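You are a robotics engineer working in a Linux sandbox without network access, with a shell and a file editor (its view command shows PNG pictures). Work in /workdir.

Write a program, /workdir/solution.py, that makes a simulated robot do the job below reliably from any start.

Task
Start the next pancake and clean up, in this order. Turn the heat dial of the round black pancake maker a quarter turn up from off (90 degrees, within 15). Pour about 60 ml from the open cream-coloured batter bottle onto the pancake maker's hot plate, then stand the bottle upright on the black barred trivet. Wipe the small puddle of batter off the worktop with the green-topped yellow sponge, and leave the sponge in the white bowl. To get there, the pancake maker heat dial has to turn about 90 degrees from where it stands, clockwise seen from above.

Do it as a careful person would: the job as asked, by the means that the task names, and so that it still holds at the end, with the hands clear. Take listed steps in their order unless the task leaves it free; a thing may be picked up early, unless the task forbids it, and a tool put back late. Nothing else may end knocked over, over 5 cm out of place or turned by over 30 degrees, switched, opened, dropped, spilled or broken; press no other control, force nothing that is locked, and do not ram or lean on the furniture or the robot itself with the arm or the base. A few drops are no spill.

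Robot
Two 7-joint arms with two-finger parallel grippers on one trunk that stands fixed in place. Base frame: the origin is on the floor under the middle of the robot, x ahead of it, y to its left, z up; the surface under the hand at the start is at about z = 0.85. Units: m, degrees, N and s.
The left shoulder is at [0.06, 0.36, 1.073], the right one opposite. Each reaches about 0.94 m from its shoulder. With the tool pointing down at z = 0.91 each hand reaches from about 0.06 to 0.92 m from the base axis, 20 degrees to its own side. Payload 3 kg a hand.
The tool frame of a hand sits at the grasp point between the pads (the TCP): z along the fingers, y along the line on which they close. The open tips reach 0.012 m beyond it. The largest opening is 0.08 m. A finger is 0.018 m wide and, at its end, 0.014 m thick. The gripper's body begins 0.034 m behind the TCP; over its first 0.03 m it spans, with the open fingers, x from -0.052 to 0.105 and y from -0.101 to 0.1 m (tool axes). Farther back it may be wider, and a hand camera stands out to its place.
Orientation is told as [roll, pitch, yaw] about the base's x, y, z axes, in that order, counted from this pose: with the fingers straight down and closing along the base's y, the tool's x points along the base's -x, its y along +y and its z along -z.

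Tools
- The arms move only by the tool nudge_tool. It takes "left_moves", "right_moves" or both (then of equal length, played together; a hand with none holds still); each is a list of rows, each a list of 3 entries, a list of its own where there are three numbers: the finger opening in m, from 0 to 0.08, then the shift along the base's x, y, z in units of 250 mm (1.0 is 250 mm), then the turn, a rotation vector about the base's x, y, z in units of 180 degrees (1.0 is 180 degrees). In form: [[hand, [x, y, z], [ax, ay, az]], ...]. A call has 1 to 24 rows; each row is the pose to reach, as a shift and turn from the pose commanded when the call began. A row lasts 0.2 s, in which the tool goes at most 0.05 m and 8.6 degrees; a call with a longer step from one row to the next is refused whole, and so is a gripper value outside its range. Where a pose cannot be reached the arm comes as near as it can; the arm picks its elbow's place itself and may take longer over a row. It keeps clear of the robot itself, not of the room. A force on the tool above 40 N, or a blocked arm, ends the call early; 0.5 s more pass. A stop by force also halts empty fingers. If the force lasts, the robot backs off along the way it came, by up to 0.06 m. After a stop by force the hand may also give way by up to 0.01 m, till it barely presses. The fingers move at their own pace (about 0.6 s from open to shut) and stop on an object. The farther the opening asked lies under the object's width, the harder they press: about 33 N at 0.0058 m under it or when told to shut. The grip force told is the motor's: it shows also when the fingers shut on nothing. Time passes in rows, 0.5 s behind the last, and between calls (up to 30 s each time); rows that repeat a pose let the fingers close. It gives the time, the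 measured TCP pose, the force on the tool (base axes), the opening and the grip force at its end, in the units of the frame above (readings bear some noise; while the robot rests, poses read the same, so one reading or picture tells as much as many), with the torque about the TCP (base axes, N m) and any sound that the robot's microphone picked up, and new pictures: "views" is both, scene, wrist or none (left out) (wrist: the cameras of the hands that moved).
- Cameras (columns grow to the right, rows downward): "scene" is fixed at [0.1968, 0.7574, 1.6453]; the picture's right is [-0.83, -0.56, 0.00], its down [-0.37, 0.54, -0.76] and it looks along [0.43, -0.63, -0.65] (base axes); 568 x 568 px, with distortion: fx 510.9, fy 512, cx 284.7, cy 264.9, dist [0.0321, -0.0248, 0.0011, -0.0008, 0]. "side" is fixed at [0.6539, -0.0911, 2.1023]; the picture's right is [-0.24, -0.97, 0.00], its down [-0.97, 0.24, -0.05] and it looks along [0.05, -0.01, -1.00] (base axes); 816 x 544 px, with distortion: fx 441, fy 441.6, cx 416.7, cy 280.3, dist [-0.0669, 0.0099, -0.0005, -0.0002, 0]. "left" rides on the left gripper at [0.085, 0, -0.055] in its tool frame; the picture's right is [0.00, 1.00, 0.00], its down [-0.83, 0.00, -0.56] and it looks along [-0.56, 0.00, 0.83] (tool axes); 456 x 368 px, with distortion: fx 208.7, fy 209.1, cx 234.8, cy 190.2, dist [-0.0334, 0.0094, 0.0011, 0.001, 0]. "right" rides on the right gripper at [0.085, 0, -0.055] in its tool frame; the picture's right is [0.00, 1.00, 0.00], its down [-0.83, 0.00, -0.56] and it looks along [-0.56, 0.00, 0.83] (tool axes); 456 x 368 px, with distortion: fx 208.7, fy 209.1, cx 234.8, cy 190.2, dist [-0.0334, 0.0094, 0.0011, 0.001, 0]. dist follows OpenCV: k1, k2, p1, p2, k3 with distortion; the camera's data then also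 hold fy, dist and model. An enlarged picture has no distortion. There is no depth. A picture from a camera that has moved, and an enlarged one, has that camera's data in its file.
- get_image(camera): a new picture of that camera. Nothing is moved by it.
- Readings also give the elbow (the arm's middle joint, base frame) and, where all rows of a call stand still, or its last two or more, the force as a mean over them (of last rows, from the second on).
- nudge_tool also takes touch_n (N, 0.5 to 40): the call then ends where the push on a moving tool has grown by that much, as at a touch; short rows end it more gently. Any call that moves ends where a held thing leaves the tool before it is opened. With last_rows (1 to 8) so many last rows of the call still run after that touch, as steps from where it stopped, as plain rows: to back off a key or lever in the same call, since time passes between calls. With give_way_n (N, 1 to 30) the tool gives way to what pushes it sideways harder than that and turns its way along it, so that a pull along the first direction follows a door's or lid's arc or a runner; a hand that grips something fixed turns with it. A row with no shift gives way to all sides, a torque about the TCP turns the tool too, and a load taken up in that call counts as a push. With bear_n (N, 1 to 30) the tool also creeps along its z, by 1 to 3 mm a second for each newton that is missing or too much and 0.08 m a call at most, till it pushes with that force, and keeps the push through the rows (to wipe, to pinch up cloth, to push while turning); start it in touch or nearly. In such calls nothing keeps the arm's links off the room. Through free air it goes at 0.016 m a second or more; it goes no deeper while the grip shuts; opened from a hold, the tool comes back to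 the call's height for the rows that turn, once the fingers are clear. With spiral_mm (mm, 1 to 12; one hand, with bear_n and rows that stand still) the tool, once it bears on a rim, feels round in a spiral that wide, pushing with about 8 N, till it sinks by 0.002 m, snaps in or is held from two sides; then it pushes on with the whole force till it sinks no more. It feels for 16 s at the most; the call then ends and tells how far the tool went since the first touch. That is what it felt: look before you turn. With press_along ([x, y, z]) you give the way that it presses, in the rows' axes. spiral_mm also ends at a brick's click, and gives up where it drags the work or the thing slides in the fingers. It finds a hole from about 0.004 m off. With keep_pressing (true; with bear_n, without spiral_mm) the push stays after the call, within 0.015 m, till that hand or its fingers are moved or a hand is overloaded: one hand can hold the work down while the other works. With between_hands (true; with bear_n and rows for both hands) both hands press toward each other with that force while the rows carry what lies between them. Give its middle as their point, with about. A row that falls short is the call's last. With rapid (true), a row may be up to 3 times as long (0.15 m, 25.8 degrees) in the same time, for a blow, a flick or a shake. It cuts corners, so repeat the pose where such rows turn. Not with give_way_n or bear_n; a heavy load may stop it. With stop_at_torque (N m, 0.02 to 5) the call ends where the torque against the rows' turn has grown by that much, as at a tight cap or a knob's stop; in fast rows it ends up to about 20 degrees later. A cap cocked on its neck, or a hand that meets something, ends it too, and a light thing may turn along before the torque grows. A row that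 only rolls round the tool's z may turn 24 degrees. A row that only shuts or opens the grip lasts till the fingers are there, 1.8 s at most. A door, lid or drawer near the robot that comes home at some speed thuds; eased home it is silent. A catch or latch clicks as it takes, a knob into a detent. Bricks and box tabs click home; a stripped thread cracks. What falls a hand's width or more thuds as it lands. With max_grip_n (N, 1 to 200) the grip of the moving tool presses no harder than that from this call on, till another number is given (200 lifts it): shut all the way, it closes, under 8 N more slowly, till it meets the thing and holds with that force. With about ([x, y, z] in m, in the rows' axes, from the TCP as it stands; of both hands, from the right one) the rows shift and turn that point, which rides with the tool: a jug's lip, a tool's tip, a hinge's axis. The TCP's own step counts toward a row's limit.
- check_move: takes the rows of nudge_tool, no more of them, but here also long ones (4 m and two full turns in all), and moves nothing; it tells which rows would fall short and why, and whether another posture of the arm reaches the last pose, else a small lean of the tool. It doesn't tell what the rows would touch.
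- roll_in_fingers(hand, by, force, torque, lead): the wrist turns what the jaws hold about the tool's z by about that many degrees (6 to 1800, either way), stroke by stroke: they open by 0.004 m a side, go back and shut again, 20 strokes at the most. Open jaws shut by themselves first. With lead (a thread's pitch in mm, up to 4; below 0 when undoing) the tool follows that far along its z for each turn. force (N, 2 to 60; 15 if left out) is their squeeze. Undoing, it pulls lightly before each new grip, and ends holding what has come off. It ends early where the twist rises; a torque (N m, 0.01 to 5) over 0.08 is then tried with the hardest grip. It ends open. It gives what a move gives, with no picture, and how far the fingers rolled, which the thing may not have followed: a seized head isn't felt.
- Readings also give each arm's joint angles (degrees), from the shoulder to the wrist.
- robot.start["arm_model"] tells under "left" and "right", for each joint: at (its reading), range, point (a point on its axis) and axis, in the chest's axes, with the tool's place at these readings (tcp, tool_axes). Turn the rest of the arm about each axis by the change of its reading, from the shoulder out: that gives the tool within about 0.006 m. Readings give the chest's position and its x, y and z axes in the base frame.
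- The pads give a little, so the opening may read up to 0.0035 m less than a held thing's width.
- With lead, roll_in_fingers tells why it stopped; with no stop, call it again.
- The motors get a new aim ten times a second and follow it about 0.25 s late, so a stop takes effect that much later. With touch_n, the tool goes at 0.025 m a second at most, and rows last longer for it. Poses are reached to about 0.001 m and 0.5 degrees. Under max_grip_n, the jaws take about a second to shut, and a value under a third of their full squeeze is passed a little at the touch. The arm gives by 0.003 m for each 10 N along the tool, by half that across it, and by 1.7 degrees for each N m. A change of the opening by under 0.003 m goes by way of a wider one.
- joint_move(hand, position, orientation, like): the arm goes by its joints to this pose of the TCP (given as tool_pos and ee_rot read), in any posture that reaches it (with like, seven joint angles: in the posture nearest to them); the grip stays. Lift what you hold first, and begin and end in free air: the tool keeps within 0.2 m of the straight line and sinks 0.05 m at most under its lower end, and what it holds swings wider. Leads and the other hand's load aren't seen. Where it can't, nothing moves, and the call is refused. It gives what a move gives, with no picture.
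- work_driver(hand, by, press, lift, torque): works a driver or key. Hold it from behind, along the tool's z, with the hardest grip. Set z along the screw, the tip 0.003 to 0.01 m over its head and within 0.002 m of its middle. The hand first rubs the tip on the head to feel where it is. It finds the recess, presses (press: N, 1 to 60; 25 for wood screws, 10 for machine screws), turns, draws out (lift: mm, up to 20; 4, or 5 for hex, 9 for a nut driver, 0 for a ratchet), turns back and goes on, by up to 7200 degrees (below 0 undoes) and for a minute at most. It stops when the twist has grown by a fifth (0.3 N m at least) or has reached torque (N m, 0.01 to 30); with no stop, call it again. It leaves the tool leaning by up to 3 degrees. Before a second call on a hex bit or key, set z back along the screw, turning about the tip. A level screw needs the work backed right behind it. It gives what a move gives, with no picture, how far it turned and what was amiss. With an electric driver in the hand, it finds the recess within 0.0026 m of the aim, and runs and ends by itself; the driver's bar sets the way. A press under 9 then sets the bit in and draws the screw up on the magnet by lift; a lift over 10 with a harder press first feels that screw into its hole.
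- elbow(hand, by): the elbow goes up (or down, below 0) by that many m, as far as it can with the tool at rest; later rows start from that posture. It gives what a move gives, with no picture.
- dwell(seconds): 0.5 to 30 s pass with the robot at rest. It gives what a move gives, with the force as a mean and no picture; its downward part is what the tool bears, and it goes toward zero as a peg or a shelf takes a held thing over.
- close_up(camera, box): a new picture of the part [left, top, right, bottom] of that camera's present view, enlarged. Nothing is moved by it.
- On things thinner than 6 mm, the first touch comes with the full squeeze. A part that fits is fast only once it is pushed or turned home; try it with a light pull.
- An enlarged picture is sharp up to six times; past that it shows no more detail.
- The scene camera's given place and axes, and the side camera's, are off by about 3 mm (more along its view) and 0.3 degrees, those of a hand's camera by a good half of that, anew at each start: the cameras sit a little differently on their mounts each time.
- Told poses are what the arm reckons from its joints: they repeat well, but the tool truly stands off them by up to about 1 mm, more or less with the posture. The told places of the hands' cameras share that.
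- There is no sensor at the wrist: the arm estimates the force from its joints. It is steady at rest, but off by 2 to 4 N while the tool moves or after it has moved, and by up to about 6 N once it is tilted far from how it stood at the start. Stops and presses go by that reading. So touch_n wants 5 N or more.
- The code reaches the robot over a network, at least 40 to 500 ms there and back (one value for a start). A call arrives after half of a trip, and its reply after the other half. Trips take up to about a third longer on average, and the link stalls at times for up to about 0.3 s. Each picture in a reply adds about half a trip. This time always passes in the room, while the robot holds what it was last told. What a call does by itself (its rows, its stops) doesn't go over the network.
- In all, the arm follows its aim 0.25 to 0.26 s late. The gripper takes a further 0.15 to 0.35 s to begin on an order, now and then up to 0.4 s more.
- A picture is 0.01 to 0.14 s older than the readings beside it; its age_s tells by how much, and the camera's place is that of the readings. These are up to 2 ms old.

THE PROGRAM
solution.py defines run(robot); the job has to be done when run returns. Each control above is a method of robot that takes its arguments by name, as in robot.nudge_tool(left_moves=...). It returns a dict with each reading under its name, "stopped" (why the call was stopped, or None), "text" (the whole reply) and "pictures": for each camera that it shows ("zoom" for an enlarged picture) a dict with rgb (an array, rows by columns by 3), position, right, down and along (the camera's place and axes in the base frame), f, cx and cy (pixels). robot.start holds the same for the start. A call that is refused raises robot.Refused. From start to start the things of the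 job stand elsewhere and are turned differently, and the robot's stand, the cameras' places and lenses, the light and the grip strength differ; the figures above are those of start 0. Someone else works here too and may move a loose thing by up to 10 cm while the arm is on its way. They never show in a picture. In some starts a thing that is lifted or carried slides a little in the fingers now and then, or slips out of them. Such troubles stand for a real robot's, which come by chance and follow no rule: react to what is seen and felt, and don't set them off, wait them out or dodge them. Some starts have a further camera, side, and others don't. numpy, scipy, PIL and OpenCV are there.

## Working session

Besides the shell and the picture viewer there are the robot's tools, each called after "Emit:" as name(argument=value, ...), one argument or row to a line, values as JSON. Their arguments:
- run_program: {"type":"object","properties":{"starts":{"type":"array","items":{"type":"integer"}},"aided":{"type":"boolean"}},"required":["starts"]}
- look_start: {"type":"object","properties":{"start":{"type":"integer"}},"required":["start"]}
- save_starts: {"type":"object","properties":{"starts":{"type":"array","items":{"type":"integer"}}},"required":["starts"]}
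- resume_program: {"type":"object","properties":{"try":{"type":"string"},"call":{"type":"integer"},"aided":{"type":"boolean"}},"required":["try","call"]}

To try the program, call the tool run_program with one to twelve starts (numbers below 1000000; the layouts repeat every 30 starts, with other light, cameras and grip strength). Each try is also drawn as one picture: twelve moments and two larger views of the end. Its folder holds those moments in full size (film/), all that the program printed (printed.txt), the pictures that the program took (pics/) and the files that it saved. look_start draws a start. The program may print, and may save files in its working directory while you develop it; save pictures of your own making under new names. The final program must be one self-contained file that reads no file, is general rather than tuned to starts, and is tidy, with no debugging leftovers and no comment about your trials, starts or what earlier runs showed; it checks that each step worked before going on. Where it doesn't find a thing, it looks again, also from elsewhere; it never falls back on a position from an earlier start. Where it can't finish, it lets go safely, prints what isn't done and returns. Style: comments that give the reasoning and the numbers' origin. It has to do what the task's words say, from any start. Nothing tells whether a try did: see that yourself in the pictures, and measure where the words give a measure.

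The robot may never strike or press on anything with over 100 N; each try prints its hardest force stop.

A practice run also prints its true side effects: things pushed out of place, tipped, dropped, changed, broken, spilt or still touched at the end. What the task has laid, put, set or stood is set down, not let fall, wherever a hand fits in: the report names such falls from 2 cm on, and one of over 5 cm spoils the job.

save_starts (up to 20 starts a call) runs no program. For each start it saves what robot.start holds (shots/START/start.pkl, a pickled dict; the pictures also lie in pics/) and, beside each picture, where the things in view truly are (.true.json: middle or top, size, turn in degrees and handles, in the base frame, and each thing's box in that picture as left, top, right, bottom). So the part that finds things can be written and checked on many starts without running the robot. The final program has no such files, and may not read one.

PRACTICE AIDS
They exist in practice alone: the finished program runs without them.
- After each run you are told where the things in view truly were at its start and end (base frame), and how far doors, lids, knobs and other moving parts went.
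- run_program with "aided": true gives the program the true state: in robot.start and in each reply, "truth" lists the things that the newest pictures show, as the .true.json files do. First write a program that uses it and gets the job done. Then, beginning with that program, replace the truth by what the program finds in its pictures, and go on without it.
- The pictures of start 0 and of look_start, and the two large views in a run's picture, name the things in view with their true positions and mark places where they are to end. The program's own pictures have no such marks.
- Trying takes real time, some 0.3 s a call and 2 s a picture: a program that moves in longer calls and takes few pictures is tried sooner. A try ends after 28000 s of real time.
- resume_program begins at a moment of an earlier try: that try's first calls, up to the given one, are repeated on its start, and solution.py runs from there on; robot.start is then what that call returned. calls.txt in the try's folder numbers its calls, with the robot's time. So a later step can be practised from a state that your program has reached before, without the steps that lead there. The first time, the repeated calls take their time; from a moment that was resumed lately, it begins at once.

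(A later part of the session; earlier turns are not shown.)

View /tmp/a.png

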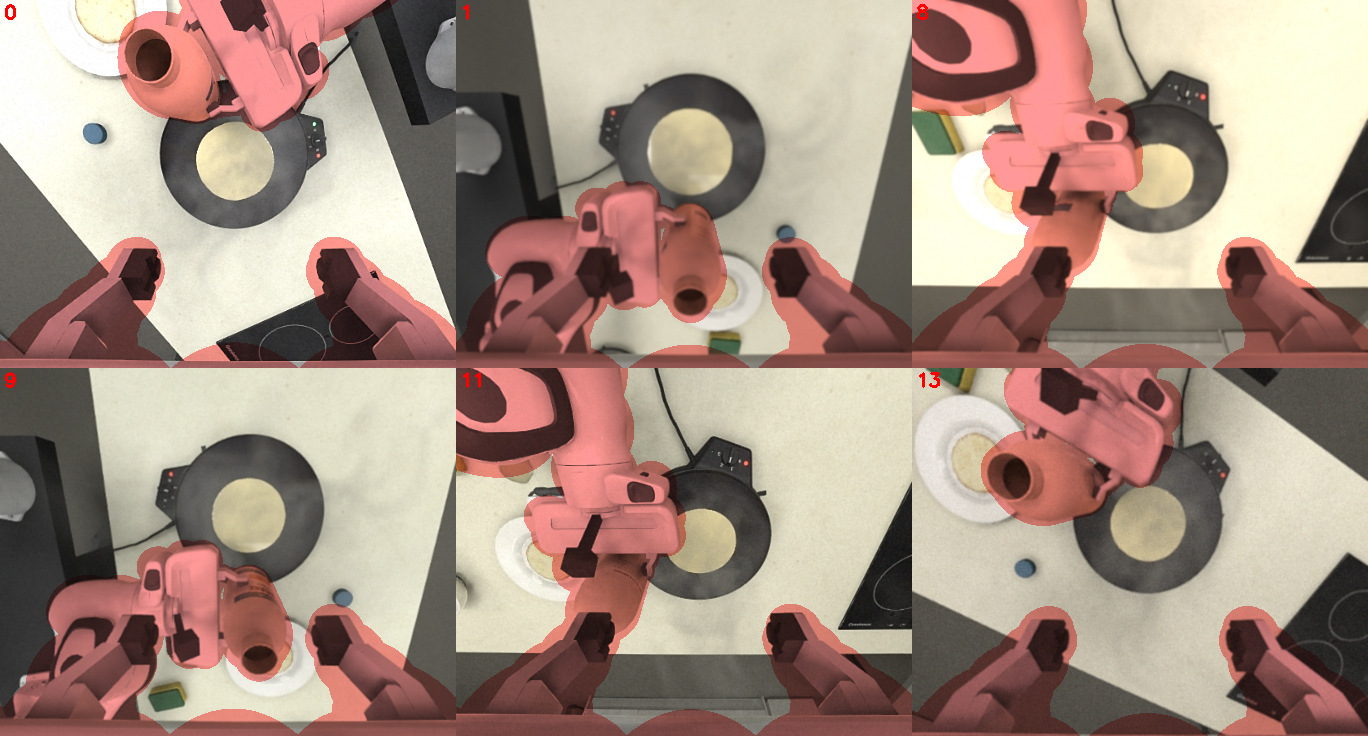

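```bash
cd /workdir && cat dev/e10.py; echo ------; cat dev/e11.py; for d in runs/011_* runs/012_*; do echo == $d; cut -c1-220 $d/printed.txt | head -12; done
```

```text
import pickle,itertools
def level_grip(foot,az): return Pose(foot+0.095*UP-0.022*heading(az),pointing(heading(az),UP))
def project(p,X):
    c=(np.array(X,float)-p['position'])@np.array([p['right'],p['down'],p['along']]).T
    x,y=c[...,0]/c[...,2],c[...,1]/c[...,2];k1,k2,p1,p2,k3=p.get('dist',np.zeros(5));r2=x*x+y*y
    k=1+r2*(k1+r2*(k2+r2*k3))
    return np.stack([p['f']*(x*k+2*p1*x*y+p2*(r2+2*x*x))+p['cx'],p.get('fy',p['f'])*(y*k+p1*(r2+2*y*y)+2*p2*x*y)+p['cy']],-1)
def run(robot):
    L=Arm(robot,'left');A=Arm(robot,'right');T={}
    def tr(r,tag):
        t=r['truth'];t=t.get('things',t) if isinstance(t,dict) else t
        for x in t:
            o=T.get(x['name'])
            if o and 'centre' in x and (np.linalg.norm(np.subtract(o['centre'],x['centre']))>0.002 or abs(o.get('tilt',0)-x.get('tilt',0))>1): print('   moved',tag,x['name'],o['centre'],x['centre'],x.get('tilt'),'rel',((np.array(x['centre'])-A.pose.place)@A.pose.axes).round(4))
            T[x['name']]=x
    tr(robot.start,'start')
    def snap(cam,tag,box=None):
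        r=robot.close_up(camera=cam,box=box) if box else robot.get_image(camera=cam);tr(r,tag);p=list(r['pictures'].values())[0]
        pickle.dump(dict(p,T=dict(T),jl=L.joints,jr=A.joints,ol=L.opening,orr=A.opening,tl=tuple(L.pose),tr=tuple(A.pose)),open(f'x_{tag}_{cam}.pkl','wb'));return p
    pickle.dump({k:v for k,v in robot.start.items() if k!='pictures'},open('x_start.pkl','wb'))
    real=robot.nudge_tool
    class W:
        start=robot.start
        def nudge_tool(s,**k):
            r=real(**k)
            ex=[l for l in r['text'].split('\n') if not l.startswith(('left_','right_','chest','t:')) and 'joints allow' not in l]
            sd='left' if 'left_moves' in k else 'right'
            print(r['t'],sd,r[sd+'_tool_pos'],r[sd+'_opening'],r[sd+'_gripper_force'],r[sd+'_contact_force'],r['stopped'] or '',ex or '');return r
    L.robot=A.robot=W()
    c=lambda n:np.array(T[n]['centre'])
    A.go(viewpoint(np.array([.62,-.33,.85]),.52,18,0));L.go(viewpoint(np.array([.62,.28,.85]),.52,18,0))
    snap('left','s1');snap('right','s1');snap('scene','s1')
    pv=at_height(c('pancake maker')+[-.151,.046,0],DIAL_HEIGHT);pc=at_height(c('pancake maker')+.023*heading(-17),.916)
    look=viewpoint(pv,.17,23.4,-17)
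    def dial(tag):
        L.go(look,grip=OPEN);p=snap('left',tag);u,v=project(p,pv).astype(int).tolist();snap('left',tag+'z',[u-74,v-60,u+74,v+60])
    dial('d0')
    ax=unit(np.array([.38,-.116,-.918]));g=Pose(pv-ax*.0195,pointing(ax,heading(253)))
    L.go(backed(g,.08),backed(g,.02),grip=.03);L.go(g,pace=.008);L.set_grip(0,max_grip_n=15)
    g=Pose(g.place,turn(ax,90)@g.axes);L.go(g);L.set_grip(.03,max_grip_n=200);L.go(backed(g,.08));dial('d1')
    L.go(shifted(L.aim,.15*UP),viewpoint(pc,.4,20,-60));snap('left','park')
    def obs(bottle=True,sponge=True):
        o=[(*pc[:2],.165,.916),(*pv[:2],.06,.905),(*c('trivet')[:2],.09,.868),(*c('cereal bowl')[:2],.075,.918),(*(c('pancake maker')+[.096,-.395,0])[:2],.128,.872)]
        if sponge: o+=[(*c('sponge')[:2],.055,.882)]
        if bottle: b=c('batter bottle');o+=[(*b[:2],.042,b[2]+.076),(*b[:2],.022,b[2]+.106)]
        return o
    def pick(R,o,cap,cost):
        r=A.rehearse(R,o);i=int(np.argmax(np.minimum(r,cap)-cost));print('# pick',i,r[i].round(3));return i
    via=Pose(np.array([.5,-.15,1.2]),tool_axes(0,0,110));home=Pose(np.array([.5,-.3,1.22]),tool_axes(0,0,0))
    st=Pose(at_height(pc+[-.03,-.135,0],1.045),pointing(heading(0),UP));tl=Pose(st.place,turn([1,0,0],-95)@st.axes)
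    az=np.arange(-80,21,10);R=[]
    for a in az:
        g=level_grip(at_height(c('batter bottle'),.85),a);R.append([via,shifted(backed(g,.1),.2*UP),backed(g,.1),g,shifted(g,.1*UP),st,tl,st])
    i=pick(R,obs(False),.02,abs(az+35)*1e-4);a=az[i]
    G=lambda:level_grip(at_height(c('batter bottle'),.85),a)
    A.go(*R[i][:2]);snap('right','b0');snap('scene','b0')
    A.go(shifted(backed(G(),.1),.2*UP),shifted(backed(G(),.1),.09*UP));snap('right','b1')
    A.go(shifted(backed(G(),.1),.09*UP),backed(G(),.1));snap('right','b2')
    A.go(backed(G(),.1),backed(G(),.05));snap('right','b3')
    A.go(backed(G(),.05),G(),pace=.008);snap('right','b4');A.set_grip(0);snap('right','b5')
    A.go(shifted(A.aim,.1*UP),pace=.015);snap('right','b6')
    A.go(st,pace=.025);snap('right','b7')
    A.go(Pose(st.place,turn([1,0,0],-60)@st.axes),swing=5);snap('right','b8');A.go(st,swing=5);snap('right','b9');snap('scene','b9')
    az=np.arange(-110,-19,10);R=[]
    for a in az:
        g=level_grip(at_height(c('trivet'),.868),a);R.append([shifted(g,.08*UP),g,backed(g,.07),shifted(backed(g,.07),.22*UP),via,home])
    i=pick(R,obs(False),.03,abs(az+70)*1e-4);a=az[i]
    G=lambda:level_grip(at_height(c('trivet'),.868),a)
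    A.go(R[i][0],pace=.025,swing=5);snap('right','t0');snap('scene','t0');snap('left','t0')
    A.go(shifted(G(),.08*UP),shifted(G(),.02*UP),pace=.015);snap('right','t1')
    A.go(shifted(G(),-.008*UP),pace=.0015,touch_n=6);A.set_grip(OPEN)
    A.go(backed(A.aim,.07),pace=.01);snap('right','t2');A.go(shifted(A.aim,.22*UP));snap('right','t3');A.go(via,home)
    pud=at_height(c('pancake maker')+[-.13,-.40,0],.85)
    pl=viewpoint(pud,.40,15,0);A.go(pl);p=snap('right','w0')
    def yaw(p):
        s=c('sponge');g=np.arange(-.08,.08,.001);X,Y=np.meshgrid(g,g);im=cv2.remap(p['rgb'],project(p,np.dstack([X+s[0],Y+s[1],X*0+.882])).astype(np.float32),None,1).astype(float)
        m=(im[...,1]>1.25*im[...,0]);w,v=np.linalg.eigh(np.cov(X[m],Y[m]));return (bearing(v[:,1])+90)%180-90
    sy=yaw(p);C=list(itertools.product([0,180],[0,-15,15,-30,30]))
    SG=lambda k:Pose(at_height(c('sponge'),.874),tool_axes(0,k[1],sy+k[0]))
    R=[[Pose(at_height(SG(k).place,1.17),SG(k).axes),SG(k)] for k in C]
    i=pick(R,obs(sponge=False),.03,np.array([abs(k[0]+sy)*2e-5+abs(k[1])*3e-4 for k in C]));k=C[i];print('# sponge',sy,k)
    A.go(R[i][0],shifted(SG(k),.12*UP));p=snap('right','w1');sy+=(yaw(p)-sy+90)%180-90
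    A.go(shifted(SG(k),.12*UP),shifted(SG(k),.04*UP));snap('right','w2');A.go(SG(k),pace=.012);A.set_grip(0,max_grip_n=12);snap('right','w3')
    A.go(shifted(A.aim,.1*UP));snap('right','w4')
    C=[0,30,-30,60,-60,90,120,150,180];R=[]
    for y in C:
        g=Pose(pud+.024*UP,tool_axes(0,k[1],y));R.append([shifted(g,.1*UP),shifted(g,[0,.07,0]),shifted(g,[0,-.07,0])])
    i=pick(R,obs(sponge=False),.03,np.abs(np.array(C)-sy-k[0])*1e-4);y=C[i];g=Pose(pud+.024*UP,tool_axes(0,k[1],y))
    chk=viewpoint(pud-.03*heading(y),.2,20,y)
    for n in range(2):
        sg=1-2*n
        A.go(shifted(g,[0,.065*sg,.06]),shifted(g,[0,.065*sg,.004]));A.play([A.aim]*4,bear_n=7);A.aim=A.pose
        A.go(shifted(A.aim,[0,-.11*sg,0]),pace=.01,bear_n=7);A.aim=A.pose
        A.go(shifted(A.aim,.08*UP),chk);snap('right',f'w{5+n}')
    bw=c('cereal bowl');a0=bearing(bw-[.06,-.36,0])
    C=list(itertools.product([0,10,20,30,40],[-50,-25,0,25,50],[0,180]))
    BG=lambda k:Pose(at_height(c('cereal bowl'),.905+k[0]*.0006),turn(heading(a0+k[1]-90),k[0])@tool_axes(0,0,a0+k[1]+k[2]))
    up=Pose(at_height(pud,1.17),tool_axes(0,0,y));mid=lambda k:Pose(at_height(.4*pud+.6*bw,1.15),between(Pose(pud,tool_axes(0,0,70)),BG(k),.7).axes)
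    R=[[up,mid(k),shifted(BG(k),.12*UP),BG(k)] for k in C];o=obs(sponge=False);del o[3]
    i=pick(R,o,.04,np.array([k[0]*3e-4+abs(k[1])*1e-5+k[2]*1e-5 for k in C]));k=C[i];print('# bowl',k)
    A.go(*R[i][:3]);snap('right','o0');snap('scene','o0');A.go(shifted(BG(k),.12*UP),shifted(BG(k),.03*UP))
    A.go(shifted(BG(k),-.02*UP),pace=.002,touch_n=5);snap('right','o1');A.set_grip(.072,max_grip_n=200);snap('right','o2')
    A.go(shifted(A.aim,.12*UP),pace=.02);snap('right','o3');A.go(mid(k),up);snap('right','o4');snap('scene','o4')
    print('\n'*2500)
------
def level_grip(foot,az,short=0.022): return Pose(foot+0.095*UP-short*heading(az),pointing(heading(az),UP))
def run(robot):
    L=Arm(robot,'left');A=Arm(robot,'right');T={}
    rng=np.random.default_rng(int(robot.start['left_tool_pos'][0]*1e4+robot.start['pictures']['scene']['f']*100))
    def tr(r):
        t=r['truth'];t=t.get('things',t) if isinstance(t,dict) else t
        for x in t: T[x['name']]=x
        b=T['batter bottle']
        return dict(yaw=b['yaw'],tilt=b['tilt'],rel=((np.array(b['centre'])-A.pose.place)@A.pose.axes).round(4).tolist())
    tr(robot.start);snap=lambda:tr(robot.get_image(camera='right'))
    c=lambda:at_height(T['batter bottle']['centre'],.85);home=c()
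    L.go(Pose(np.array([.45,.6,1.25]),tool_axes(0,0,0)))
    via=Pose(np.array([.5,-.15,1.2]),tool_axes(0,0,110));g=level_grip(home,-40)
    if not A.go(via,shifted(backed(g,.06),.2*UP),backed(g,.06)): print('fail');return
    for n in range(14):
        a=float(rng.uniform(-55,-25))
        if n%2==0: a=(T['batter bottle']['yaw']-15+rng.uniform(-6,6)+55)%30-55
        short=rng.choice([.022,.016]);mg=rng.choice([200,16])
        g=level_grip(c(),a,short)
        if not A.go(backed(g,.025),pace=.02) or not A.go(g,pace=.006): print('fail');break
        s1=snap();A.play([g]*2,.064,max_grip_n=int(mg));o1=A.opening
        if o1>.068:
            h=level_grip(home,a)
            A.go(shifted(g,.006*UP),shifted(h,.006*UP),pace=.006);o2=A.opening
            A.read(robot.dwell(seconds=3));o3=A.opening;s2=snap()
            A.go(h,pace=.004)
        else: o2=o3=0;s2=snap()
        print('D',dict(a=round(a,1),short=float(short),mg=int(mg),s1=s1,o=[o1,o2,o3],s2=s2))
        A.set_grip(OPEN,max_grip_n=200);A.go(backed(A.aim,.03),pace=.015)
        if s2['tilt']>15 or apart(c(),home)>.05: break
    print('\n'*2500)
== runs/011_start120
t=2.8 left at [0.4321 0.3653 1.0715] err 0.4mm 0.3deg open 0.03 gf 0.1 F [-0.1 -0.1  2.3] M [-0.03  0.08  0.14] q [-3.2, -43.6, 0.5, 164.8, 13.6, 37.2, 61.1]
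t=4.2 left at [0.4884 0.3475 0.9341] err 0.9mm 0.4deg open 0.03 gf 0.1 F [-1.2  0.4  1. ] M [-0.01 -0.04 -0.03] q [15.6, -10.5, -9.8, 162.3, 33.2, 5.8, 46.2]
t=5.5 left at [0.5002 0.343  0.9068] err 1.0mm 0.0deg open 0.03 gf 0.1 F [-1.3  1.4  2.3] M [-0.15  0.05  0.05] q [25.6, -2.7, -15.7, 157.7, 52.8, 2.9, 30.5]
t=8.4 left at [0.5009 0.3433 0.9061] err 0.4mm 0.1deg open 0.0078 gf 16.6 F [-0.2  0.5  0.6] M [-0.26  0.    0.11] q [25.7, -2.5, -15.7, 157.4, 53.7, 2.9, 29.6]
t=11.4 left at [0.5011 0.343  0.9062] err 0.7mm 0.4deg open 0.0078 gf 16.8 F [ 2.5 -1.9  0.2] M [-0.14  0.03  0.07] q [30.5, -2.7, -20.7, 157.6, 52.2, 2.8, -59.5]
t=12.5 left at [0.5007 0.3433 0.906 ] err 0.1mm 0.2deg open 0.03 gf 0.1 F [-1.6 -0.2  0.6] M [-0.06 -0.16  0.14] q [30.5, -2.6, -20.6, 157.7, 52.1, 2.6, -58.8]
t=13.8 left at [0.4618 0.3563 0.9982] err 1.2mm 0.3deg open 0.03 gf 0.0 F [-0.9 -0.1  0.2] M [ 0.06 -0.12  0.07] q [4.8, -27.6, -4.8, 166.2, 13.4, 19.4, -28.4]
t=17.3 left at [0.6941 0.4261 1.1627] err 0.7mm 0.1deg open 0.08 gf 0.0 F [-0.3  1.1  2. ] M [ 0.11 -0.19  0.12] q [-11.5, 28.6, -5.7, 66.3, 30.3, 105.3, 56.0]
t=21.1 right at [ 0.5003 -0.1492  1.1992] err 1.2mm 0.2deg open 0.08 gf 0.2 F [-0.3 -2.   0. ] M [ 0.09 -0.14 -0.01] q [20.1, -13.4, 5.0, 114.5, 0.9, 78.9, -85.3]
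t=24.6 right at [0.4683 0.0514 1.1456] err 0.9mm 0.1deg open 0.08 gf 0.1 F [ 3.5  0.5 -0.7] M [-0.07 -0.08 -0.11] q [32.6, 9.5, 35.5, 120.7, -92.7, 95.6, -51.4]
t=26.4 right at [0.4684 0.051  0.9451] err 0.2mm 0.3deg open 0.08 gf 0.0 F [ 2.9  0.9 -1.4] M [ 0.09 -0.1   0.01] q [38.9, 34.1, 30.0, 118.9, -99.2, 103.8, -31.8]
    bottle [0.541, 0.017, 0.956] tilt 0 [0.85, 1.062] {}
== runs/011_start150
t=2.9 left at [0.4321 0.3649 1.0712] err 0.3mm 0.2deg open 0.0299 gf 0.0 F [-0.3 -1.6  0.8] M [0.1  0.02 0.16] q [-5.2, -43.5, 2.7, 164.6, 16.4, 37.8, 59.1]
t=4.4 left at [0.4884 0.3465 0.9343] err 0.9mm 0.2deg open 0.0299 gf 0.0 F [-1.1 -0.1  0.8] M [-0.08 -0.06  0.01] q [11.3, -10.4, -5.0, 162.1, 34.7, 6.5, 45.3]
t=5.8 left at [0.5007 0.3427 0.906 ] err 0.6mm 0.2deg open 0.0299 gf 0.2 F [-0.8  0.3  1. ] M [-0.17  0.1   0.23] q [20.3, -2.4, -10.2, 157.3, 54.1, 3.2, 29.4]
t=8.3 left at [0.4998 0.3431 0.9055] err 0.9mm 0.3deg open 0.0079 gf 14.5 F [-3.3 -1.6  1. ] M [-0.06 -0.16  0.06] q [20.2, -2.5, -10.2, 157.5, 53.8, 3.3, 29.7]
t=11.4 left at [0.4992 0.3441 0.9052] err 1.7mm 0.4deg open 0.0079 gf 14.7 F [-5.2  3.6  1.8] M [-0.05 -0.14  0.07] q [24.0, -2.6, -14.3, 157.8, 51.8, 2.9, -58.4]
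t=13.6 left at [0.4992 0.3441 0.9051] err 1.8mm 0.4deg open 0.0299 gf 0.1 F [ 0.1 -0.3  1.8] M [-0.02 -0.01  0.15] q [24.1, -2.6, -14.3, 157.8, 52.4, 2.9, -59.0]
t=14.8 left at [0.4617 0.3552 0.9979] err 0.9mm 0.4deg open 0.0299 gf 0.1 F [-0.9 -1.4 -0.7] M [ 0.1  -0.13  0.19] q [0.2, -27.4, 1.3, 165.9, 19.6, 19.9, -32.5]
t=18.5 left at [0.6948 0.425  1.1629] err 0.6mm 0.5deg open 0.0799 gf 0.0 F [-1.5 -0.6  0.1] M [ 0.12 -0.14  0.18] q [-16.1, 28.6, 1.4, 66.1, 27.2, 104.5, 57.5]
t=22.4 right at [ 0.5001 -0.1494  1.2003] err 0.7mm 0.3deg open 0.0799 gf 0.1 F [ 0.2  0.3 -1.6] M [-0.14 -0.09  0.05] q [20.3, -13.6, 4.8, 114.5, 0.9, 78.8, -85.2]
t=26.8 right at [0.4687 0.0504 1.1452] err 0.5mm 0.1deg open 0.0799 gf 0.1 F [ 2.1  1.6 -0.5] M [ 0.08  0.21 -0.31] q [32.9, 9.5, 35.2, 120.8, -92.6, 95.7, -51.3]
t=29.4 right at [0.4687 0.0511 0.9455] err 0.6mm 0.1deg open 0.0799 gf 0.1 F [ 3.   0.7 -1.7] M [ 0.21  0.12 -0.41] q [39.0, 34.0, 29.8, 118.7, -98.9, 103.7, -32.0]
    bottle [0.541, 0.017, 0.956] tilt 0 [0.85, 1.062] {}
== runs/011_start180
t=2.8 left at [0.4312 0.3655 1.0718] err 1.2mm 0.5deg open 0.0299 gf 0.1 F [ 0.6 -1.2  0.4] M [ 0.28 -0.09  0.1 ] q [-5.4, -43.9, 2.8, 164.9, 16.6, 37.5, 58.8]
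t=4.3 left at [0.4888 0.3477 0.934 ] err 0.8mm 0.2deg open 0.0299 gf 0.0 F [1.1 0.7 2. ] M [-0.02  0.13 -0.05] q [11.5, -10.3, -5.2, 162.0, 35.3, 6.4, 44.7]
t=5.7 left at [0.5008 0.3441 0.9054] err 0.9mm 0.1deg open 0.0298 gf 0.0 F [-1.5  0.5  4.8] M [ 0.04 -0.03  0.08] q [20.7, -2.3, -10.6, 157.1, 55.4, 3.2, 28.1]
t=8.2 left at [0.5011 0.3437 0.9058] err 0.6mm 0.1deg open 0.0078 gf 15.5 F [3.7 1.  1.4] M [ 0.14 -0.04  0.11] q [20.7, -2.3, -10.6, 157.1, 55.4, 3.2, 28.2]
t=11.4 left at [0.5013 0.343  0.9063] err 0.9mm 0.1deg open 0.0078 gf 15.6 F [ 1.4 -1.5  2.4] M [-0.01 -0.19 -0.06] q [25.0, -2.4, -14.9, 157.3, 53.9, 2.9, -60.4]
t=12.4 left at [0.5007 0.3438 0.906 ] err 0.5mm 0.1deg open 0.0299 gf 0.1 F [ 0.8 -0.6  2.3] M [ 0.05  0.04 -0.07] q [25.0, -2.5, -15.0, 157.4, 54.0, 3.0, -60.7]
t=13.7 left at [0.4621 0.3565 0.9984] err 1.2mm 0.1deg open 0.0299 gf 0.0 F [0.5 0.1 0.9] M [-0.01  0.   -0.14] q [2.7, -27.5, -2.0, 166.0, 16.8, 19.6, -31.1]
t=17.4 left at [0.6944 0.4264 1.162 ] err 1.2mm 0.1deg open 0.0797 gf 0.1 F [ 0.3 -1.2  1.1] M [0.03 0.1  0.05] q [-14.0, 28.6, -2.0, 66.3, 28.9, 105.0, 56.7]
t=21.3 right at [ 0.4999 -0.15    1.1999] err 0.1mm 0.2deg open 0.08 gf 0.0 F [-1.4 -0.9  0. ] M [ 0.17 -0.19  0.12] q [24.4, -13.5, 1.1, 114.6, 0.1, 78.9, -84.7]
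t=24.9 right at [0.468  0.0516 1.1451] err 0.9mm 0.1deg open 0.08 gf 0.0 F [-4.8  3.5 -2. ] M [ 0.24 -0.89  0.04] q [36.8, 9.2, 31.1, 120.6, -92.0, 95.0, -51.4]
t=26.7 right at [0.4685 0.0518 0.9453] err 1.0mm 0.3deg open 0.08 gf 0.2 F [-5.2  6.2 -0.5] M [ 0.22 -0.63 -0.32] q [41.9, 33.2, 26.7, 118.6, -97.6, 102.1, -31.7]
    bottle [0.541, 0.017, 0.956] tilt 0 [0.85, 1.062] {}
== runs/011_start210
t=2.8 left at [0.4319 0.3646 1.0708] err 0.9mm 0.2deg open 0.0303 gf 0.0 F [-0.6 -1.5  0.2] M [ 0.2  -0.03  0.17] q [-0.9, -43.7, -1.9, 165.0, 10.8, 36.9, 63.0]
t=4.3 left at [0.4891 0.3469 0.934 ] err 0.2mm 0.2deg open 0.0303 gf 0.1 F [-0.4 -1.4 -0.3] M [ 0.23 -0.09  0.05] q [17.7, -10.7, -12.6, 162.7, 28.8, 5.4, 49.6]
t=5.6 left at [0.5005 0.343  0.906 ] err 0.4mm 0.2deg open 0.0303 gf 0.0 F [ 0.2 -0.9  1. ] M [ 0.19 -0.03  0.03] q [32.7, -2.6, -22.6, 157.5, 54.0, 2.5, 29.2]
t=8.2 left at [0.5007 0.3428 0.9056] err 0.6mm 0.1deg open 0.0078 gf 16.6 F [ 0.4 -1.1  1.2] M [ 0.18 -0.13  0.16] q [32.6, -2.5, -22.5, 157.4, 53.8, 2.6, 29.4]
t=11.3 left at [0.5005 0.3434 0.9055] err 0.4mm 0.2deg open 0.0078 gf 16.6 F [1.6 0.4 0.8] M [ 0.01  0.2  -0.03] q [38.3, -2.7, -28.4, 157.8, 52.1, 2.2, -59.3]
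t=12.4 left at [0.5005 0.3434 0.9056] err 0.3mm 0.2deg open 0.0299 gf 0.1 F [ 0.6 -0.2  1.5] M [0.05 0.12 0.03] q [38.2, -2.7, -28.4, 157.7, 52.0, 2.2, -59.2]
t=14.0 left at [0.4622 0.3552 0.9974] err 0.8mm 0.3deg open 0.0299 gf 0.0 F [0.4 1.6 0.5] M [-0.16  0.05 -0.03] q [6.8, -27.4, -7.2, 166.1, 10.4, 19.2, -26.3]
t=17.5 left at [0.6938 0.4247 1.1633] err 1.3mm 0.2deg open 0.0799 gf 0.1 F [ 0.2 -2.   1.7] M [ 0.14 -0.11 -0.19] q [-9.4, 28.6, -8.7, 66.3, 31.5, 105.6, 55.3]
t=21.3 right at [ 0.4999 -0.1494  1.2008] err 1.0mm 0.2deg open 0.0799 gf 0.1 F [-1.5 -1.4 -0.3] M [ 0.28 -0.15 -0.18] q [21.1, -13.2, 4.0, 114.1, 0.9, 79.4, -85.3]
t=24.8 right at [0.468  0.0512 1.1457] err 0.9mm 0.1deg open 0.0799 gf 0.1 F [-0.4 -2.1  1.8] M [ 0.39  0.16 -0.09] q [33.7, 9.3, 34.4, 120.8, -92.5, 95.5, -51.6]
t=26.6 right at [0.4683 0.0505 0.9451] err 0.4mm 0.2deg open 0.0799 gf 0.0 F [-1.2 -1.3  1.4] M [ 0.67  0.07 -0.1 ] q [39.6, 33.7, 29.2, 118.9, -98.8, 103.4, -31.9]
    bottle [0.541, 0.017, 0.956] tilt 0 [0.85, 1.062] {}
== runs/011_start240
t=3.0 left at [0.4321 0.3648 1.072 ] err 0.5mm 0.3deg open 0.0295 gf 0.1 F [ 1.3  1.4 -1.3] M [-0.19  0.16 -0.24] q [-0.2, -43.7, -2.9, 164.8, 10.1, 37.1, 63.6]
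t=4.7 left at [0.4887 0.3464 0.9344] err 0.9mm 0.1deg open 0.0295 gf 0.1 F [0.3 0.2 0.4] M [-0.27 -0.02  0.01] q [18.7, -10.8, -13.6, 162.7, 28.2, 5.6, 50.0]
t=6.4 left at [0.5006 0.3434 0.9061] err 0.2mm 0.2deg open 0.0295 gf 0.1 F [-0.8  0.3 -0.2] M [-0.29 -0.08 -0.05] q [33.2, -2.7, -23.3, 157.5, 53.0, 2.7, 30.0]
t=8.8 left at [0.5007 0.3435 0.9058] err 0.2mm 0.1deg open 0.0079 gf 18.9 F [ 0.8  0.1 -0.2] M [-0.25 -0.16 -0.04] q [33.1, -2.6, -23.3, 157.6, 52.7, 2.7, 30.3]
t=12.2 left at [0.5009 0.3429 0.9062] err 0.6mm 0.3deg open 0.0079 gf 18.8 F [ 3.1 -0.5 -0.1] M [-0.45  0.13 -0.2 ] q [38.6, -2.9, -29.0, 157.9, 50.2, 2.3, -57.7]
t=13.6 left at [0.5002 0.3435 0.9059] err 0.4mm 0.2deg open 0.0299 gf 0.0 F [-0.3  1.5  0. ] M [-0.3   0.06 -0.25] q [38.5, -3.0, -29.0, 158.0, 50.1, 2.3, -57.7]
t=16.0 left at [0.4631 0.3546 0.9978] err 1.0mm 0.2deg open 0.0299 gf 0.0 F [-0.9  0.9 -0.2] M [-0.22  0.03 -0.24] q [7.9, -27.4, -8.4, 166.0, 9.5, 19.1, -25.9]
t=20.6 left at [0.6939 0.4253 1.1641] err 1.4mm 0.3deg open 0.0799 gf 0.1 F [1.6 0.5 1.6] M [-0.06  0.24 -0.35] q [-8.8, 28.6, -9.8, 66.3, 32.2, 105.9, 55.0]
t=24.8 right at [ 0.4998 -0.1498  1.1999] err 0.3mm 0.3deg open 0.0799 gf 0.0 F [ 0.2 -1.3  0.9] M [ 0.16 -0.05 -0.09] q [22.4, -13.5, 2.9, 114.5, 0.4, 78.9, -85.1]
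t=28.6 right at [0.468  0.0512 1.1448] err 0.7mm 0.1deg open 0.0799 gf 0.2 F [-2.  -2.  -1.3] M [ 0.41 -0.05  0.57] q [35.0, 9.2, 33.0, 120.8, -92.3, 95.2, -51.4]
t=30.7 right at [0.4684 0.0507 0.9449] err 0.2mm 0.1deg open 0.0799 gf 0.0 F [-2.6 -1.9 -0.2] M [ 0.38 -0.02  0.69] q [40.5, 33.5, 28.2, 118.9, -98.3, 102.8, -31.7]
    bottle [0.541, 0.017, 0.956] tilt 0 [0.85, 1.062] {}
== runs/011_start30
t=3.0 left at [0.4322 0.3645 1.0715] err 0.4mm 0.1deg open 0.0304 gf 0.1 F [ 1.2 -0.7  1.2] M [ 0.11 -0.03  0.07] q [-1.7, -43.6, -1.0, 164.8, 11.9, 37.1, 62.2]
t=4.6 left at [0.4884 0.3466 0.9343] err 0.9mm 0.2deg open 0.0304 gf 0.1 F [-0.5 -1.   1. ] M [ 0.01 -0.04  0.16] q [16.7, -10.6, -11.2, 162.6, 30.4, 5.5, 48.5]
t=6.1 left at [0.5003 0.3428 0.9065] err 0.9mm 0.2deg open 0.0304 gf 0.1 F [1.  0.4 0.5] M [-0.11  0.06  0.07] q [29.6, -2.6, -19.4, 157.6, 53.5, 2.6, 29.8]
t=8.4 left at [0.5005 0.3433 0.906 ] err 0.2mm 0.1deg open 0.0079 gf 23.9 F [1.1 0.2 0.7] M [ 0.04 -0.03  0.04] q [29.5, -2.5, -19.4, 157.5, 53.4, 2.6, 29.8]
t=11.7 left at [0.5006 0.3431 0.906 ] err 0.3mm 0.2deg open 0.0079 gf 23.9 F [ 2.6 -1.2 -0.7] M [-0.02  0.12  0.04] q [34.4, -2.7, -24.6, 157.8, 51.2, 2.4, -58.4]
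t=13.0 left at [0.5006 0.3431 0.9061] err 0.3mm 0.1deg open 0.03 gf 0.1 F [ 2.3 -1.4 -0.5] M [0.06 0.17 0.1 ] q [34.4, -2.7, -24.6, 157.8, 51.3, 2.4, -58.3]
t=15.2 left at [0.4632 0.3543 0.9975] err 1.4mm 0.2deg open 0.03 gf 0.0 F [ 0.6  0.9 -0.9] M [-0.15  0.    0.02] q [6.4, -27.2, -6.5, 165.9, 11.5, 19.1, -27.1]
t=19.8 left at [0.6946 0.4253 1.163 ] err 0.3mm 0.1deg open 0.0795 gf 0.1 F [2.  2.  0.2] M [-0.01  0.22 -0.16] q [-10.1, 28.8, -7.7, 65.9, 31.3, 105.8, 55.7]
t=23.8 right at [ 0.5    -0.1497  1.1999] err 0.3mm 0.3deg open 0.0799 gf 0.0 F [ 0.  -2.1 -0.2] M [ 0.25 -0.08  0.02] q [22.2, -13.5, 3.0, 114.5, 0.6, 78.8, -85.2]
t=27.6 right at [0.468  0.0514 1.1448] err 0.8mm 0.2deg open 0.0799 gf 0.0 F [ 0.1 -1.5  4.5] M [0.28 0.58 0.34] q [34.7, 9.4, 33.4, 120.8, -92.5, 95.5, -51.2]
t=29.5 right at [0.4684 0.0508 0.9448] err 0.2mm 0.0deg open 0.0799 gf 0.0 F [ 0.  -1.9  5.1] M [0.37 0.67 0.46] q [40.2, 33.6, 28.5, 118.8, -98.4, 102.9, -31.9]
    bottle [0.541, 0.017, 0.956] tilt 0 [0.85, 1.062] {}
== runs/011_start60
t=2.9 left at [0.4316 0.3642 1.0712] err 1.0mm 0.4deg open 0.03 gf 0.1 F [-1.2 -1.  -1.5] M [ 0.04 -0.11  0.29] q [-0.8, -43.7, -2.1, 165.0, 10.9, 36.9, 63.3]
t=5.3 left at [0.4873 0.3475 0.9338] err 1.8mm 0.2deg open 0.03 gf 0.0 F [-2.1  0.6 -0.8] M [ 0.15 -0.2   0.2 ] q [18.2, -10.9, -13.1, 162.9, 29.5, 5.3, 49.1]
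t=7.7 left at [0.5004 0.3428 0.9063] err 0.7mm 0.2deg open 0.03 gf 0.0 F [-2.2 -1.2 -0.9] M [ 0.34 -0.2   0.27] q [32.8, -2.6, -22.7, 157.5, 53.6, 2.5, 29.8]
t=9.8 left at [0.5004 0.3428 0.9063] err 0.7mm 0.2deg open 0.0079 gf 13.8 F [-2.5 -0.9 -0.5] M [ 0.42 -0.32  0.3 ] q [32.8, -2.7, -22.7, 157.6, 53.6, 2.5, 29.7]
t=13.2 left at [0.5001 0.3437 0.9058] err 0.6mm 0.2deg open 0.008 gf 13.9 F [-3.8  1.4 -1.1] M [ 0.29 -0.32  0.11] q [37.9, -2.9, -28.4, 158.0, 50.1, 2.2, -57.5]
t=14.7 left at [0.5006 0.3427 0.9057] err 0.7mm 0.2deg open 0.0299 gf 0.0 F [-1.1 -0.9 -1.8] M [0.09 0.03 0.09] q [38.0, -2.8, -28.3, 157.9, 50.1, 2.3, -57.4]
t=16.6 left at [0.4623 0.3556 0.9982] err 0.3mm 0.1deg open 0.0299 gf 0.0 F [-0.6 -0.5 -2.3] M [0.14 0.03 0.42] q [7.5, -27.5, -8.1, 166.1, 9.7, 19.1, -26.0]
t=20.6 left at [0.6943 0.4253 1.1624] err 0.6mm 0.2deg open 0.08 gf 0.1 F [-0.8  0.3 -2.2] M [-0.06  0.2   0.08] q [-8.9, 28.7, -9.5, 66.3, 32.2, 105.8, 55.1]
t=24.7 right at [ 0.5005 -0.1496  1.2007] err 0.9mm 0.5deg open 0.08 gf 0.0 F [ 0.4  0.1 -1.6] M [-0.05  0.09  0.04] q [24.7, -13.2, 0.9, 114.1, -0.2, 79.2, -84.6]
t=28.5 right at [0.4683 0.0511 1.146 ] err 1.1mm 0.4deg open 0.08 gf 0.1 F [1.  0.5 1.4] M [ 0.27  0.08 -0.03] q [37.0, 8.9, 30.8, 120.8, -92.2, 94.8, -51.2]
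t=30.7 right at [0.4686 0.0513 0.945 ] err 0.5mm 0.1deg open 0.08 gf 0.2 F [0.1 1.  0.1] M [0.1  0.   0.01] q [41.9, 33.0, 26.5, 118.9, -97.7, 101.8, -31.9]
    bottle [0.541, 0.017, 0.956] tilt 0 [0.85, 1.062] {}
== runs/011_start90
t=2.8 left at [0.4318 0.3653 1.0711] err 0.7mm 0.2deg open 0.03 gf 0.1 F [ 1.2 -2.7  0.8] M [0.37 0.25 0.2 ] q [-0.8, -43.6, -2.2, 164.9, 10.8, 37.0, 62.9]
t=4.2 left at [0.4886 0.3473 0.934 ] err 0.6mm 0.1deg open 0.03 gf 0.0 F [-0.6 -0.5  1.6] M [0.25 0.27 0.23] q [17.7, -10.7, -12.6, 162.6, 29.2, 5.7, 49.2]
t=5.7 left at [0.5008 0.3431 0.9059] err 0.3mm 0.0deg open 0.03 gf 0.1 F [-1.2 -0.7  0.5] M [0.17 0.11 0.23] q [31.1, -2.6, -21.2, 157.5, 52.8, 2.8, 30.4]
t=7.7 left at [0.5007 0.3431 0.9058] err 0.3mm 0.0deg open 0.0078 gf 12.7 F [-0.6 -0.5  0.3] M [0.13 0.25 0.14] q [31.2, -2.6, -21.3, 157.5, 52.9, 2.8, 30.2]
t=10.7 left at [0.5006 0.3433 0.9058] err 0.1mm 0.3deg open 0.0081 gf 12.4 F [-2.3 -0.7  4.1] M [0.24 0.24 0.02] q [36.6, -2.7, -26.7, 157.7, 52.2, 2.2, -59.3]
t=11.9 left at [0.5006 0.3433 0.9058] err 0.1mm 0.2deg open 0.03 gf 0.1 F [-1.9 -0.9  1.9] M [0.18 0.16 0.04] q [36.6, -2.7, -26.7, 157.7, 52.2, 2.2, -59.2]
t=14.1 left at [0.4638 0.3543 0.9978] err 1.7mm 0.1deg open 0.03 gf 0.1 F [ 0.3 -0.3  0. ] M [0.13 0.23 0.1 ] q [7.2, -27.2, -7.3, 165.9, 11.2, 18.9, -26.9]
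t=18.4 left at [0.6948 0.4254 1.1631] err 0.4mm 0.3deg open 0.0799 gf 0.1 F [ 0.4 -0.2 -1.1] M [-0.25  0.06  0.04] q [-9.7, 28.9, -8.3, 65.8, 31.5, 105.9, 55.3]
t=22.2 right at [ 0.5001 -0.1505  1.2007] err 0.9mm 0.2deg open 0.0799 gf 0.1 F [ 0.9 -1.   0. ] M [0.16 0.06 0.02] q [17.5, -13.7, 7.0, 114.6, 1.7, 78.8, -85.9]
t=25.9 right at [0.4687 0.0511 1.1456] err 0.7mm 0.0deg open 0.0799 gf 0.0 F [-0.3 -3.8 -1.3] M [ 0.   -0.27 -0.05] q [30.1, 9.8, 38.2, 120.7, -92.9, 96.0, -51.7]
t=27.8 right at [0.4686 0.0511 0.9452] err 0.4mm 0.1deg open 0.0799 gf 0.0 F [-0.9 -4.  -1.4] M [ 0.12 -0.08  0.01] q [35.8, 35.0, 33.3, 118.9, -100.4, 105.4, -32.3]
    bottle [0.541, 0.017, 0.956] tilt 0 [0.85, 1.062] {}
== runs/012_start30
t=3.0 left at [0.5132 0.4669 1.1172] err 0.7mm 0.2deg open 0.0799 gf 0.1 F [1.3 0.2 0.5] M [ 0.2  -0.06 -0.16] q [-5.6, -2.1, -18.0, 113.9, 23.5, 92.8, 42.5]
t=7.0 right at [ 0.5004 -0.15    1.1998] err 0.4mm 0.2deg open 0.0799 gf 0.1 F [ 1.  -0.5  1.7] M [ 0.07 -0.05  0.1 ] q [22.2, -13.5, 3.0, 114.5, 0.6, 78.8, -85.1]
t=11.5 right at [0.4691 0.05   1.1446] err 1.1mm 0.2deg open 0.0799 gf 0.1 F [-0.3 -1.9  3.4] M [0.22 0.62 0.41] q [34.5, 9.3, 33.3, 120.8, -92.3, 95.3, -51.4]
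t=14.2 right at [0.4688 0.0499 0.945 ] err 1.0mm 0.2deg open 0.0799 gf 0.1 F [ 0.8 -2.1  4.8] M [0.32 0.71 0.36] q [40.1, 33.5, 28.5, 118.9, -98.2, 102.8, -31.8]
    bottle [0.541, 0.017, 0.956] tilt 0 [0.85, 1.062] {}
t=15.3 right at [0.4774 0.0463 0.9452] err 0.4mm 0.1deg open 0.0799 gf 0.1 F [-1.1 -1.8  4.3] M [0.22 0.67 0.28] q [39.5, 33.4, 28.0, 118.9, -99.0, 102.0, -32.0]
t=17.0 right at [0.5209 0.0263 0.946 ] err 1.0mm 0.2deg open 0.0799 gf 0.0 F [-0.9 -1.   4.1] M [0.21 0.68 0.24] q [36.5, 32.7, 25.1, 118.8, -103.0, 97.6, -32.6]
t=18.8 right at [0.521  0.0261 0.9459] err 0.9mm 0.2deg open 0.0772 gf 30.0 F [-1.  -1.4  6.9] M [0.22 0.73 0.28] q [36.5, 32.6, 25.1, 118.9, -103.0, 97.5, -32.6]
t=20.4 right at [0.5214 0.0258 1.0049] err 0.6mm 0.3deg open 0.0772 gf 29.9 F [ 0.  -1.5  0.1] M [0.27 0.85 0.23] q [35.3, 24.7, 26.2, 120.9, -100.9, 94.8, -37.6]
    bottle [0.542, 0.017, 1.015] tilt 0 [0.909, 1.121] {}
t=22.6 right at [ 0.4701 -0.1059  0.9797] err 1.0mm 0.4deg open 0.0772 gf 29.9 F [ 1.2 -1.5 -0.3] M [0.14 0.89 0.31] q [26.8, 0.3, 21.4, 157.5, -129.6, 75.4, -17.4]
    bottle [0.493, -0.105, 0.99] tilt 1 [0.883, 1.096] {}
== runs/012_start60
t=2.9 left at [0.5135 0.4674 1.1171] err 0.3mm 0.3deg open 0.08 gf 0.1 F [-0.9 -1.  -1.9] M [-0.22  0.14  0.15] q [-5.5, -2.0, -18.2, 113.8, 23.5, 92.9, 42.2]
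t=7.0 right at [ 0.5    -0.1499  1.2005] err 0.5mm 0.3deg open 0.08 gf 0.1 F [-0.7 -0.7  0. ] M [ 0.14 -0.1   0.04] q [24.6, -13.3, 0.9, 114.3, -0.1, 79.2, -84.5]
t=10.8 right at [0.4682 0.0516 1.1457] err 1.1mm 0.0deg open 0.08 gf 0.2 F [ 1.4  0.6 -0.6] M [ 0.14 -0.16 -0.1 ] q [37.1, 9.2, 30.8, 120.6, -92.1, 95.1, -51.5]
t=13.1 right at [0.4682 0.0511 0.9452] err 0.5mm 0.2deg open 0.08 gf 0.1 F [ 0.3  1.6 -0.4] M [ 0.21  0.03 -0.02] q [42.1, 33.1, 26.5, 118.8, -97.6, 102.1, -31.7]
    bottle [0.541, 0.017, 0.956] tilt 0 [0.85, 1.062] {}
t=14.3 right at [0.4777 0.0468 0.9455] err 0.6mm 0.1deg open 0.08 gf 0.1 F [-0.2  0.7 -0.5] M [ 0.06 -0.01  0.06] q [41.4, 32.9, 25.9, 118.8, -98.4, 101.2, -31.9]
t=16.1 right at [0.521  0.0261 0.945 ] err 0.2mm 0.2deg open 0.08 gf 0.1 F [-0.5  2.8 -1.5] M [ 0.06 -0.26 -0.2 ] q [38.4, 32.5, 23.1, 118.5, -102.1, 97.0, -32.5]
t=17.9 right at [0.521  0.0261 0.945 ] err 0.2mm 0.1deg open 0.0777 gf 30.6 F [ 0.1  2.7 -1.4] M [ 0.12 -0.25 -0.32] q [38.4, 32.5, 23.1, 118.5, -102.2, 97.0, -32.5]
t=19.6 right at [0.5213 0.0261 1.0049] err 0.3mm 0.2deg open 0.0777 gf 31.2 F [-0.1  2.7 -5.4] M [ 0.25 -0.03 -0.2 ] q [37.3, 24.5, 24.1, 120.6, -100.2, 94.5, -37.7]
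    bottle [0.541, 0.016, 1.016] tilt 0 [0.91, 1.122] {}
t=21.9 right at [ 0.4704 -0.1051  0.9802] err 0.5mm 0.0deg open 0.0777 gf 31.3 F [ 0.7  2.7 -3.9] M [ 0.01  0.08 -0.12] q [29.1, 0.4, 19.4, 157.4, -129.4, 75.6, -17.0]
    bottle [0.492, -0.106, 0.991] tilt 0 [0.885, 1.097] {}
== runs/012_start90
t=2.8 left at [0.5133 0.467  1.117 ] err 0.4mm 0.1deg open 0.0799 gf 0.1 F [ 1.4 -0.6  0.7] M [-0.01  0.1   0.03] q [-5.5, -2.2, -18.1, 114.0, 23.3, 92.6, 42.6]
t=6.6 right at [ 0.5002 -0.15    1.2001] err 0.2mm 0.2deg open 0.0799 gf 0.1 F [-0.3 -0.9  0.6] M [0.24 0.07 0.01] q [17.6, -13.6, 7.1, 114.5, 1.6, 78.8, -86.0]
t=10.2 right at [0.4684 0.0508 1.1454] err 0.4mm 0.1deg open 0.0799 gf 0.1 F [-1.8 -5.2 -1.5] M [ 0.02 -0.26  0.11] q [30.2, 9.7, 38.1, 120.8, -92.9, 95.8, -51.5]
t=12.0 right at [0.4683 0.0514 0.9454] err 0.7mm 0.1deg open 0.0799 gf 0.2 F [-0.8 -3.8 -0.8] M [-0.02 -0.05  0.08] q [35.9, 34.9, 33.3, 119.0, -100.5, 105.2, -32.2]
    bottle [0.541, 0.017, 0.956] tilt 0 [0.85, 1.062] {}
t=12.9 right at [0.4774 0.0471 0.9454] err 0.7mm 0.2deg open 0.0799 gf 0.0 F [-1.  -3.4 -2.3] M [-0.1  -0.1  -0.02] q [35.2, 34.7, 32.7, 119.1, -101.2, 104.2, -32.4]
t=14.5 right at [0.521  0.0262 0.9449] err 0.2mm 0.3deg open 0.0799 gf 0.1 F [ 0.4 -3.7 -1.4] M [-0.13 -0.1  -0.19] q [32.3, 34.0, 29.9, 118.8, -104.8, 99.9, -33.1]
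t=16.1 right at [0.5209 0.0263 0.9449] err 0.2mm 0.3deg open 0.0777 gf 20.6 F [ 0.4 -2.8 -1.5] M [-0.13 -0.07 -0.24] q [32.3, 34.0, 29.9, 118.9, -104.9, 99.8, -33.1]
t=17.7 right at [0.5204 0.0263 1.0051] err 0.7mm 0.2deg open 0.0777 gf 20.9 F [-0.3 -3.5 -5.1] M [ 0.04  0.06 -0.02] q [30.8, 25.7, 31.3, 120.9, -102.3, 96.8, -38.1]
    bottle [0.541, 0.017, 1.016] tilt 0 [0.91, 1.122] {}
t=19.5 right at [ 0.4706 -0.1055  0.9795] err 0.9mm 0.4deg open 0.0777 gf 20.8 F [ 0.9 -4.7 -3. ] M [0.06 0.28 0.18] q [21.5, 0.4, 26.9, 157.3, -129.0, 75.4, -17.5]
    bottle [0.493, -0.106, 0.991] tilt 0 [0.884, 1.097] {}
```

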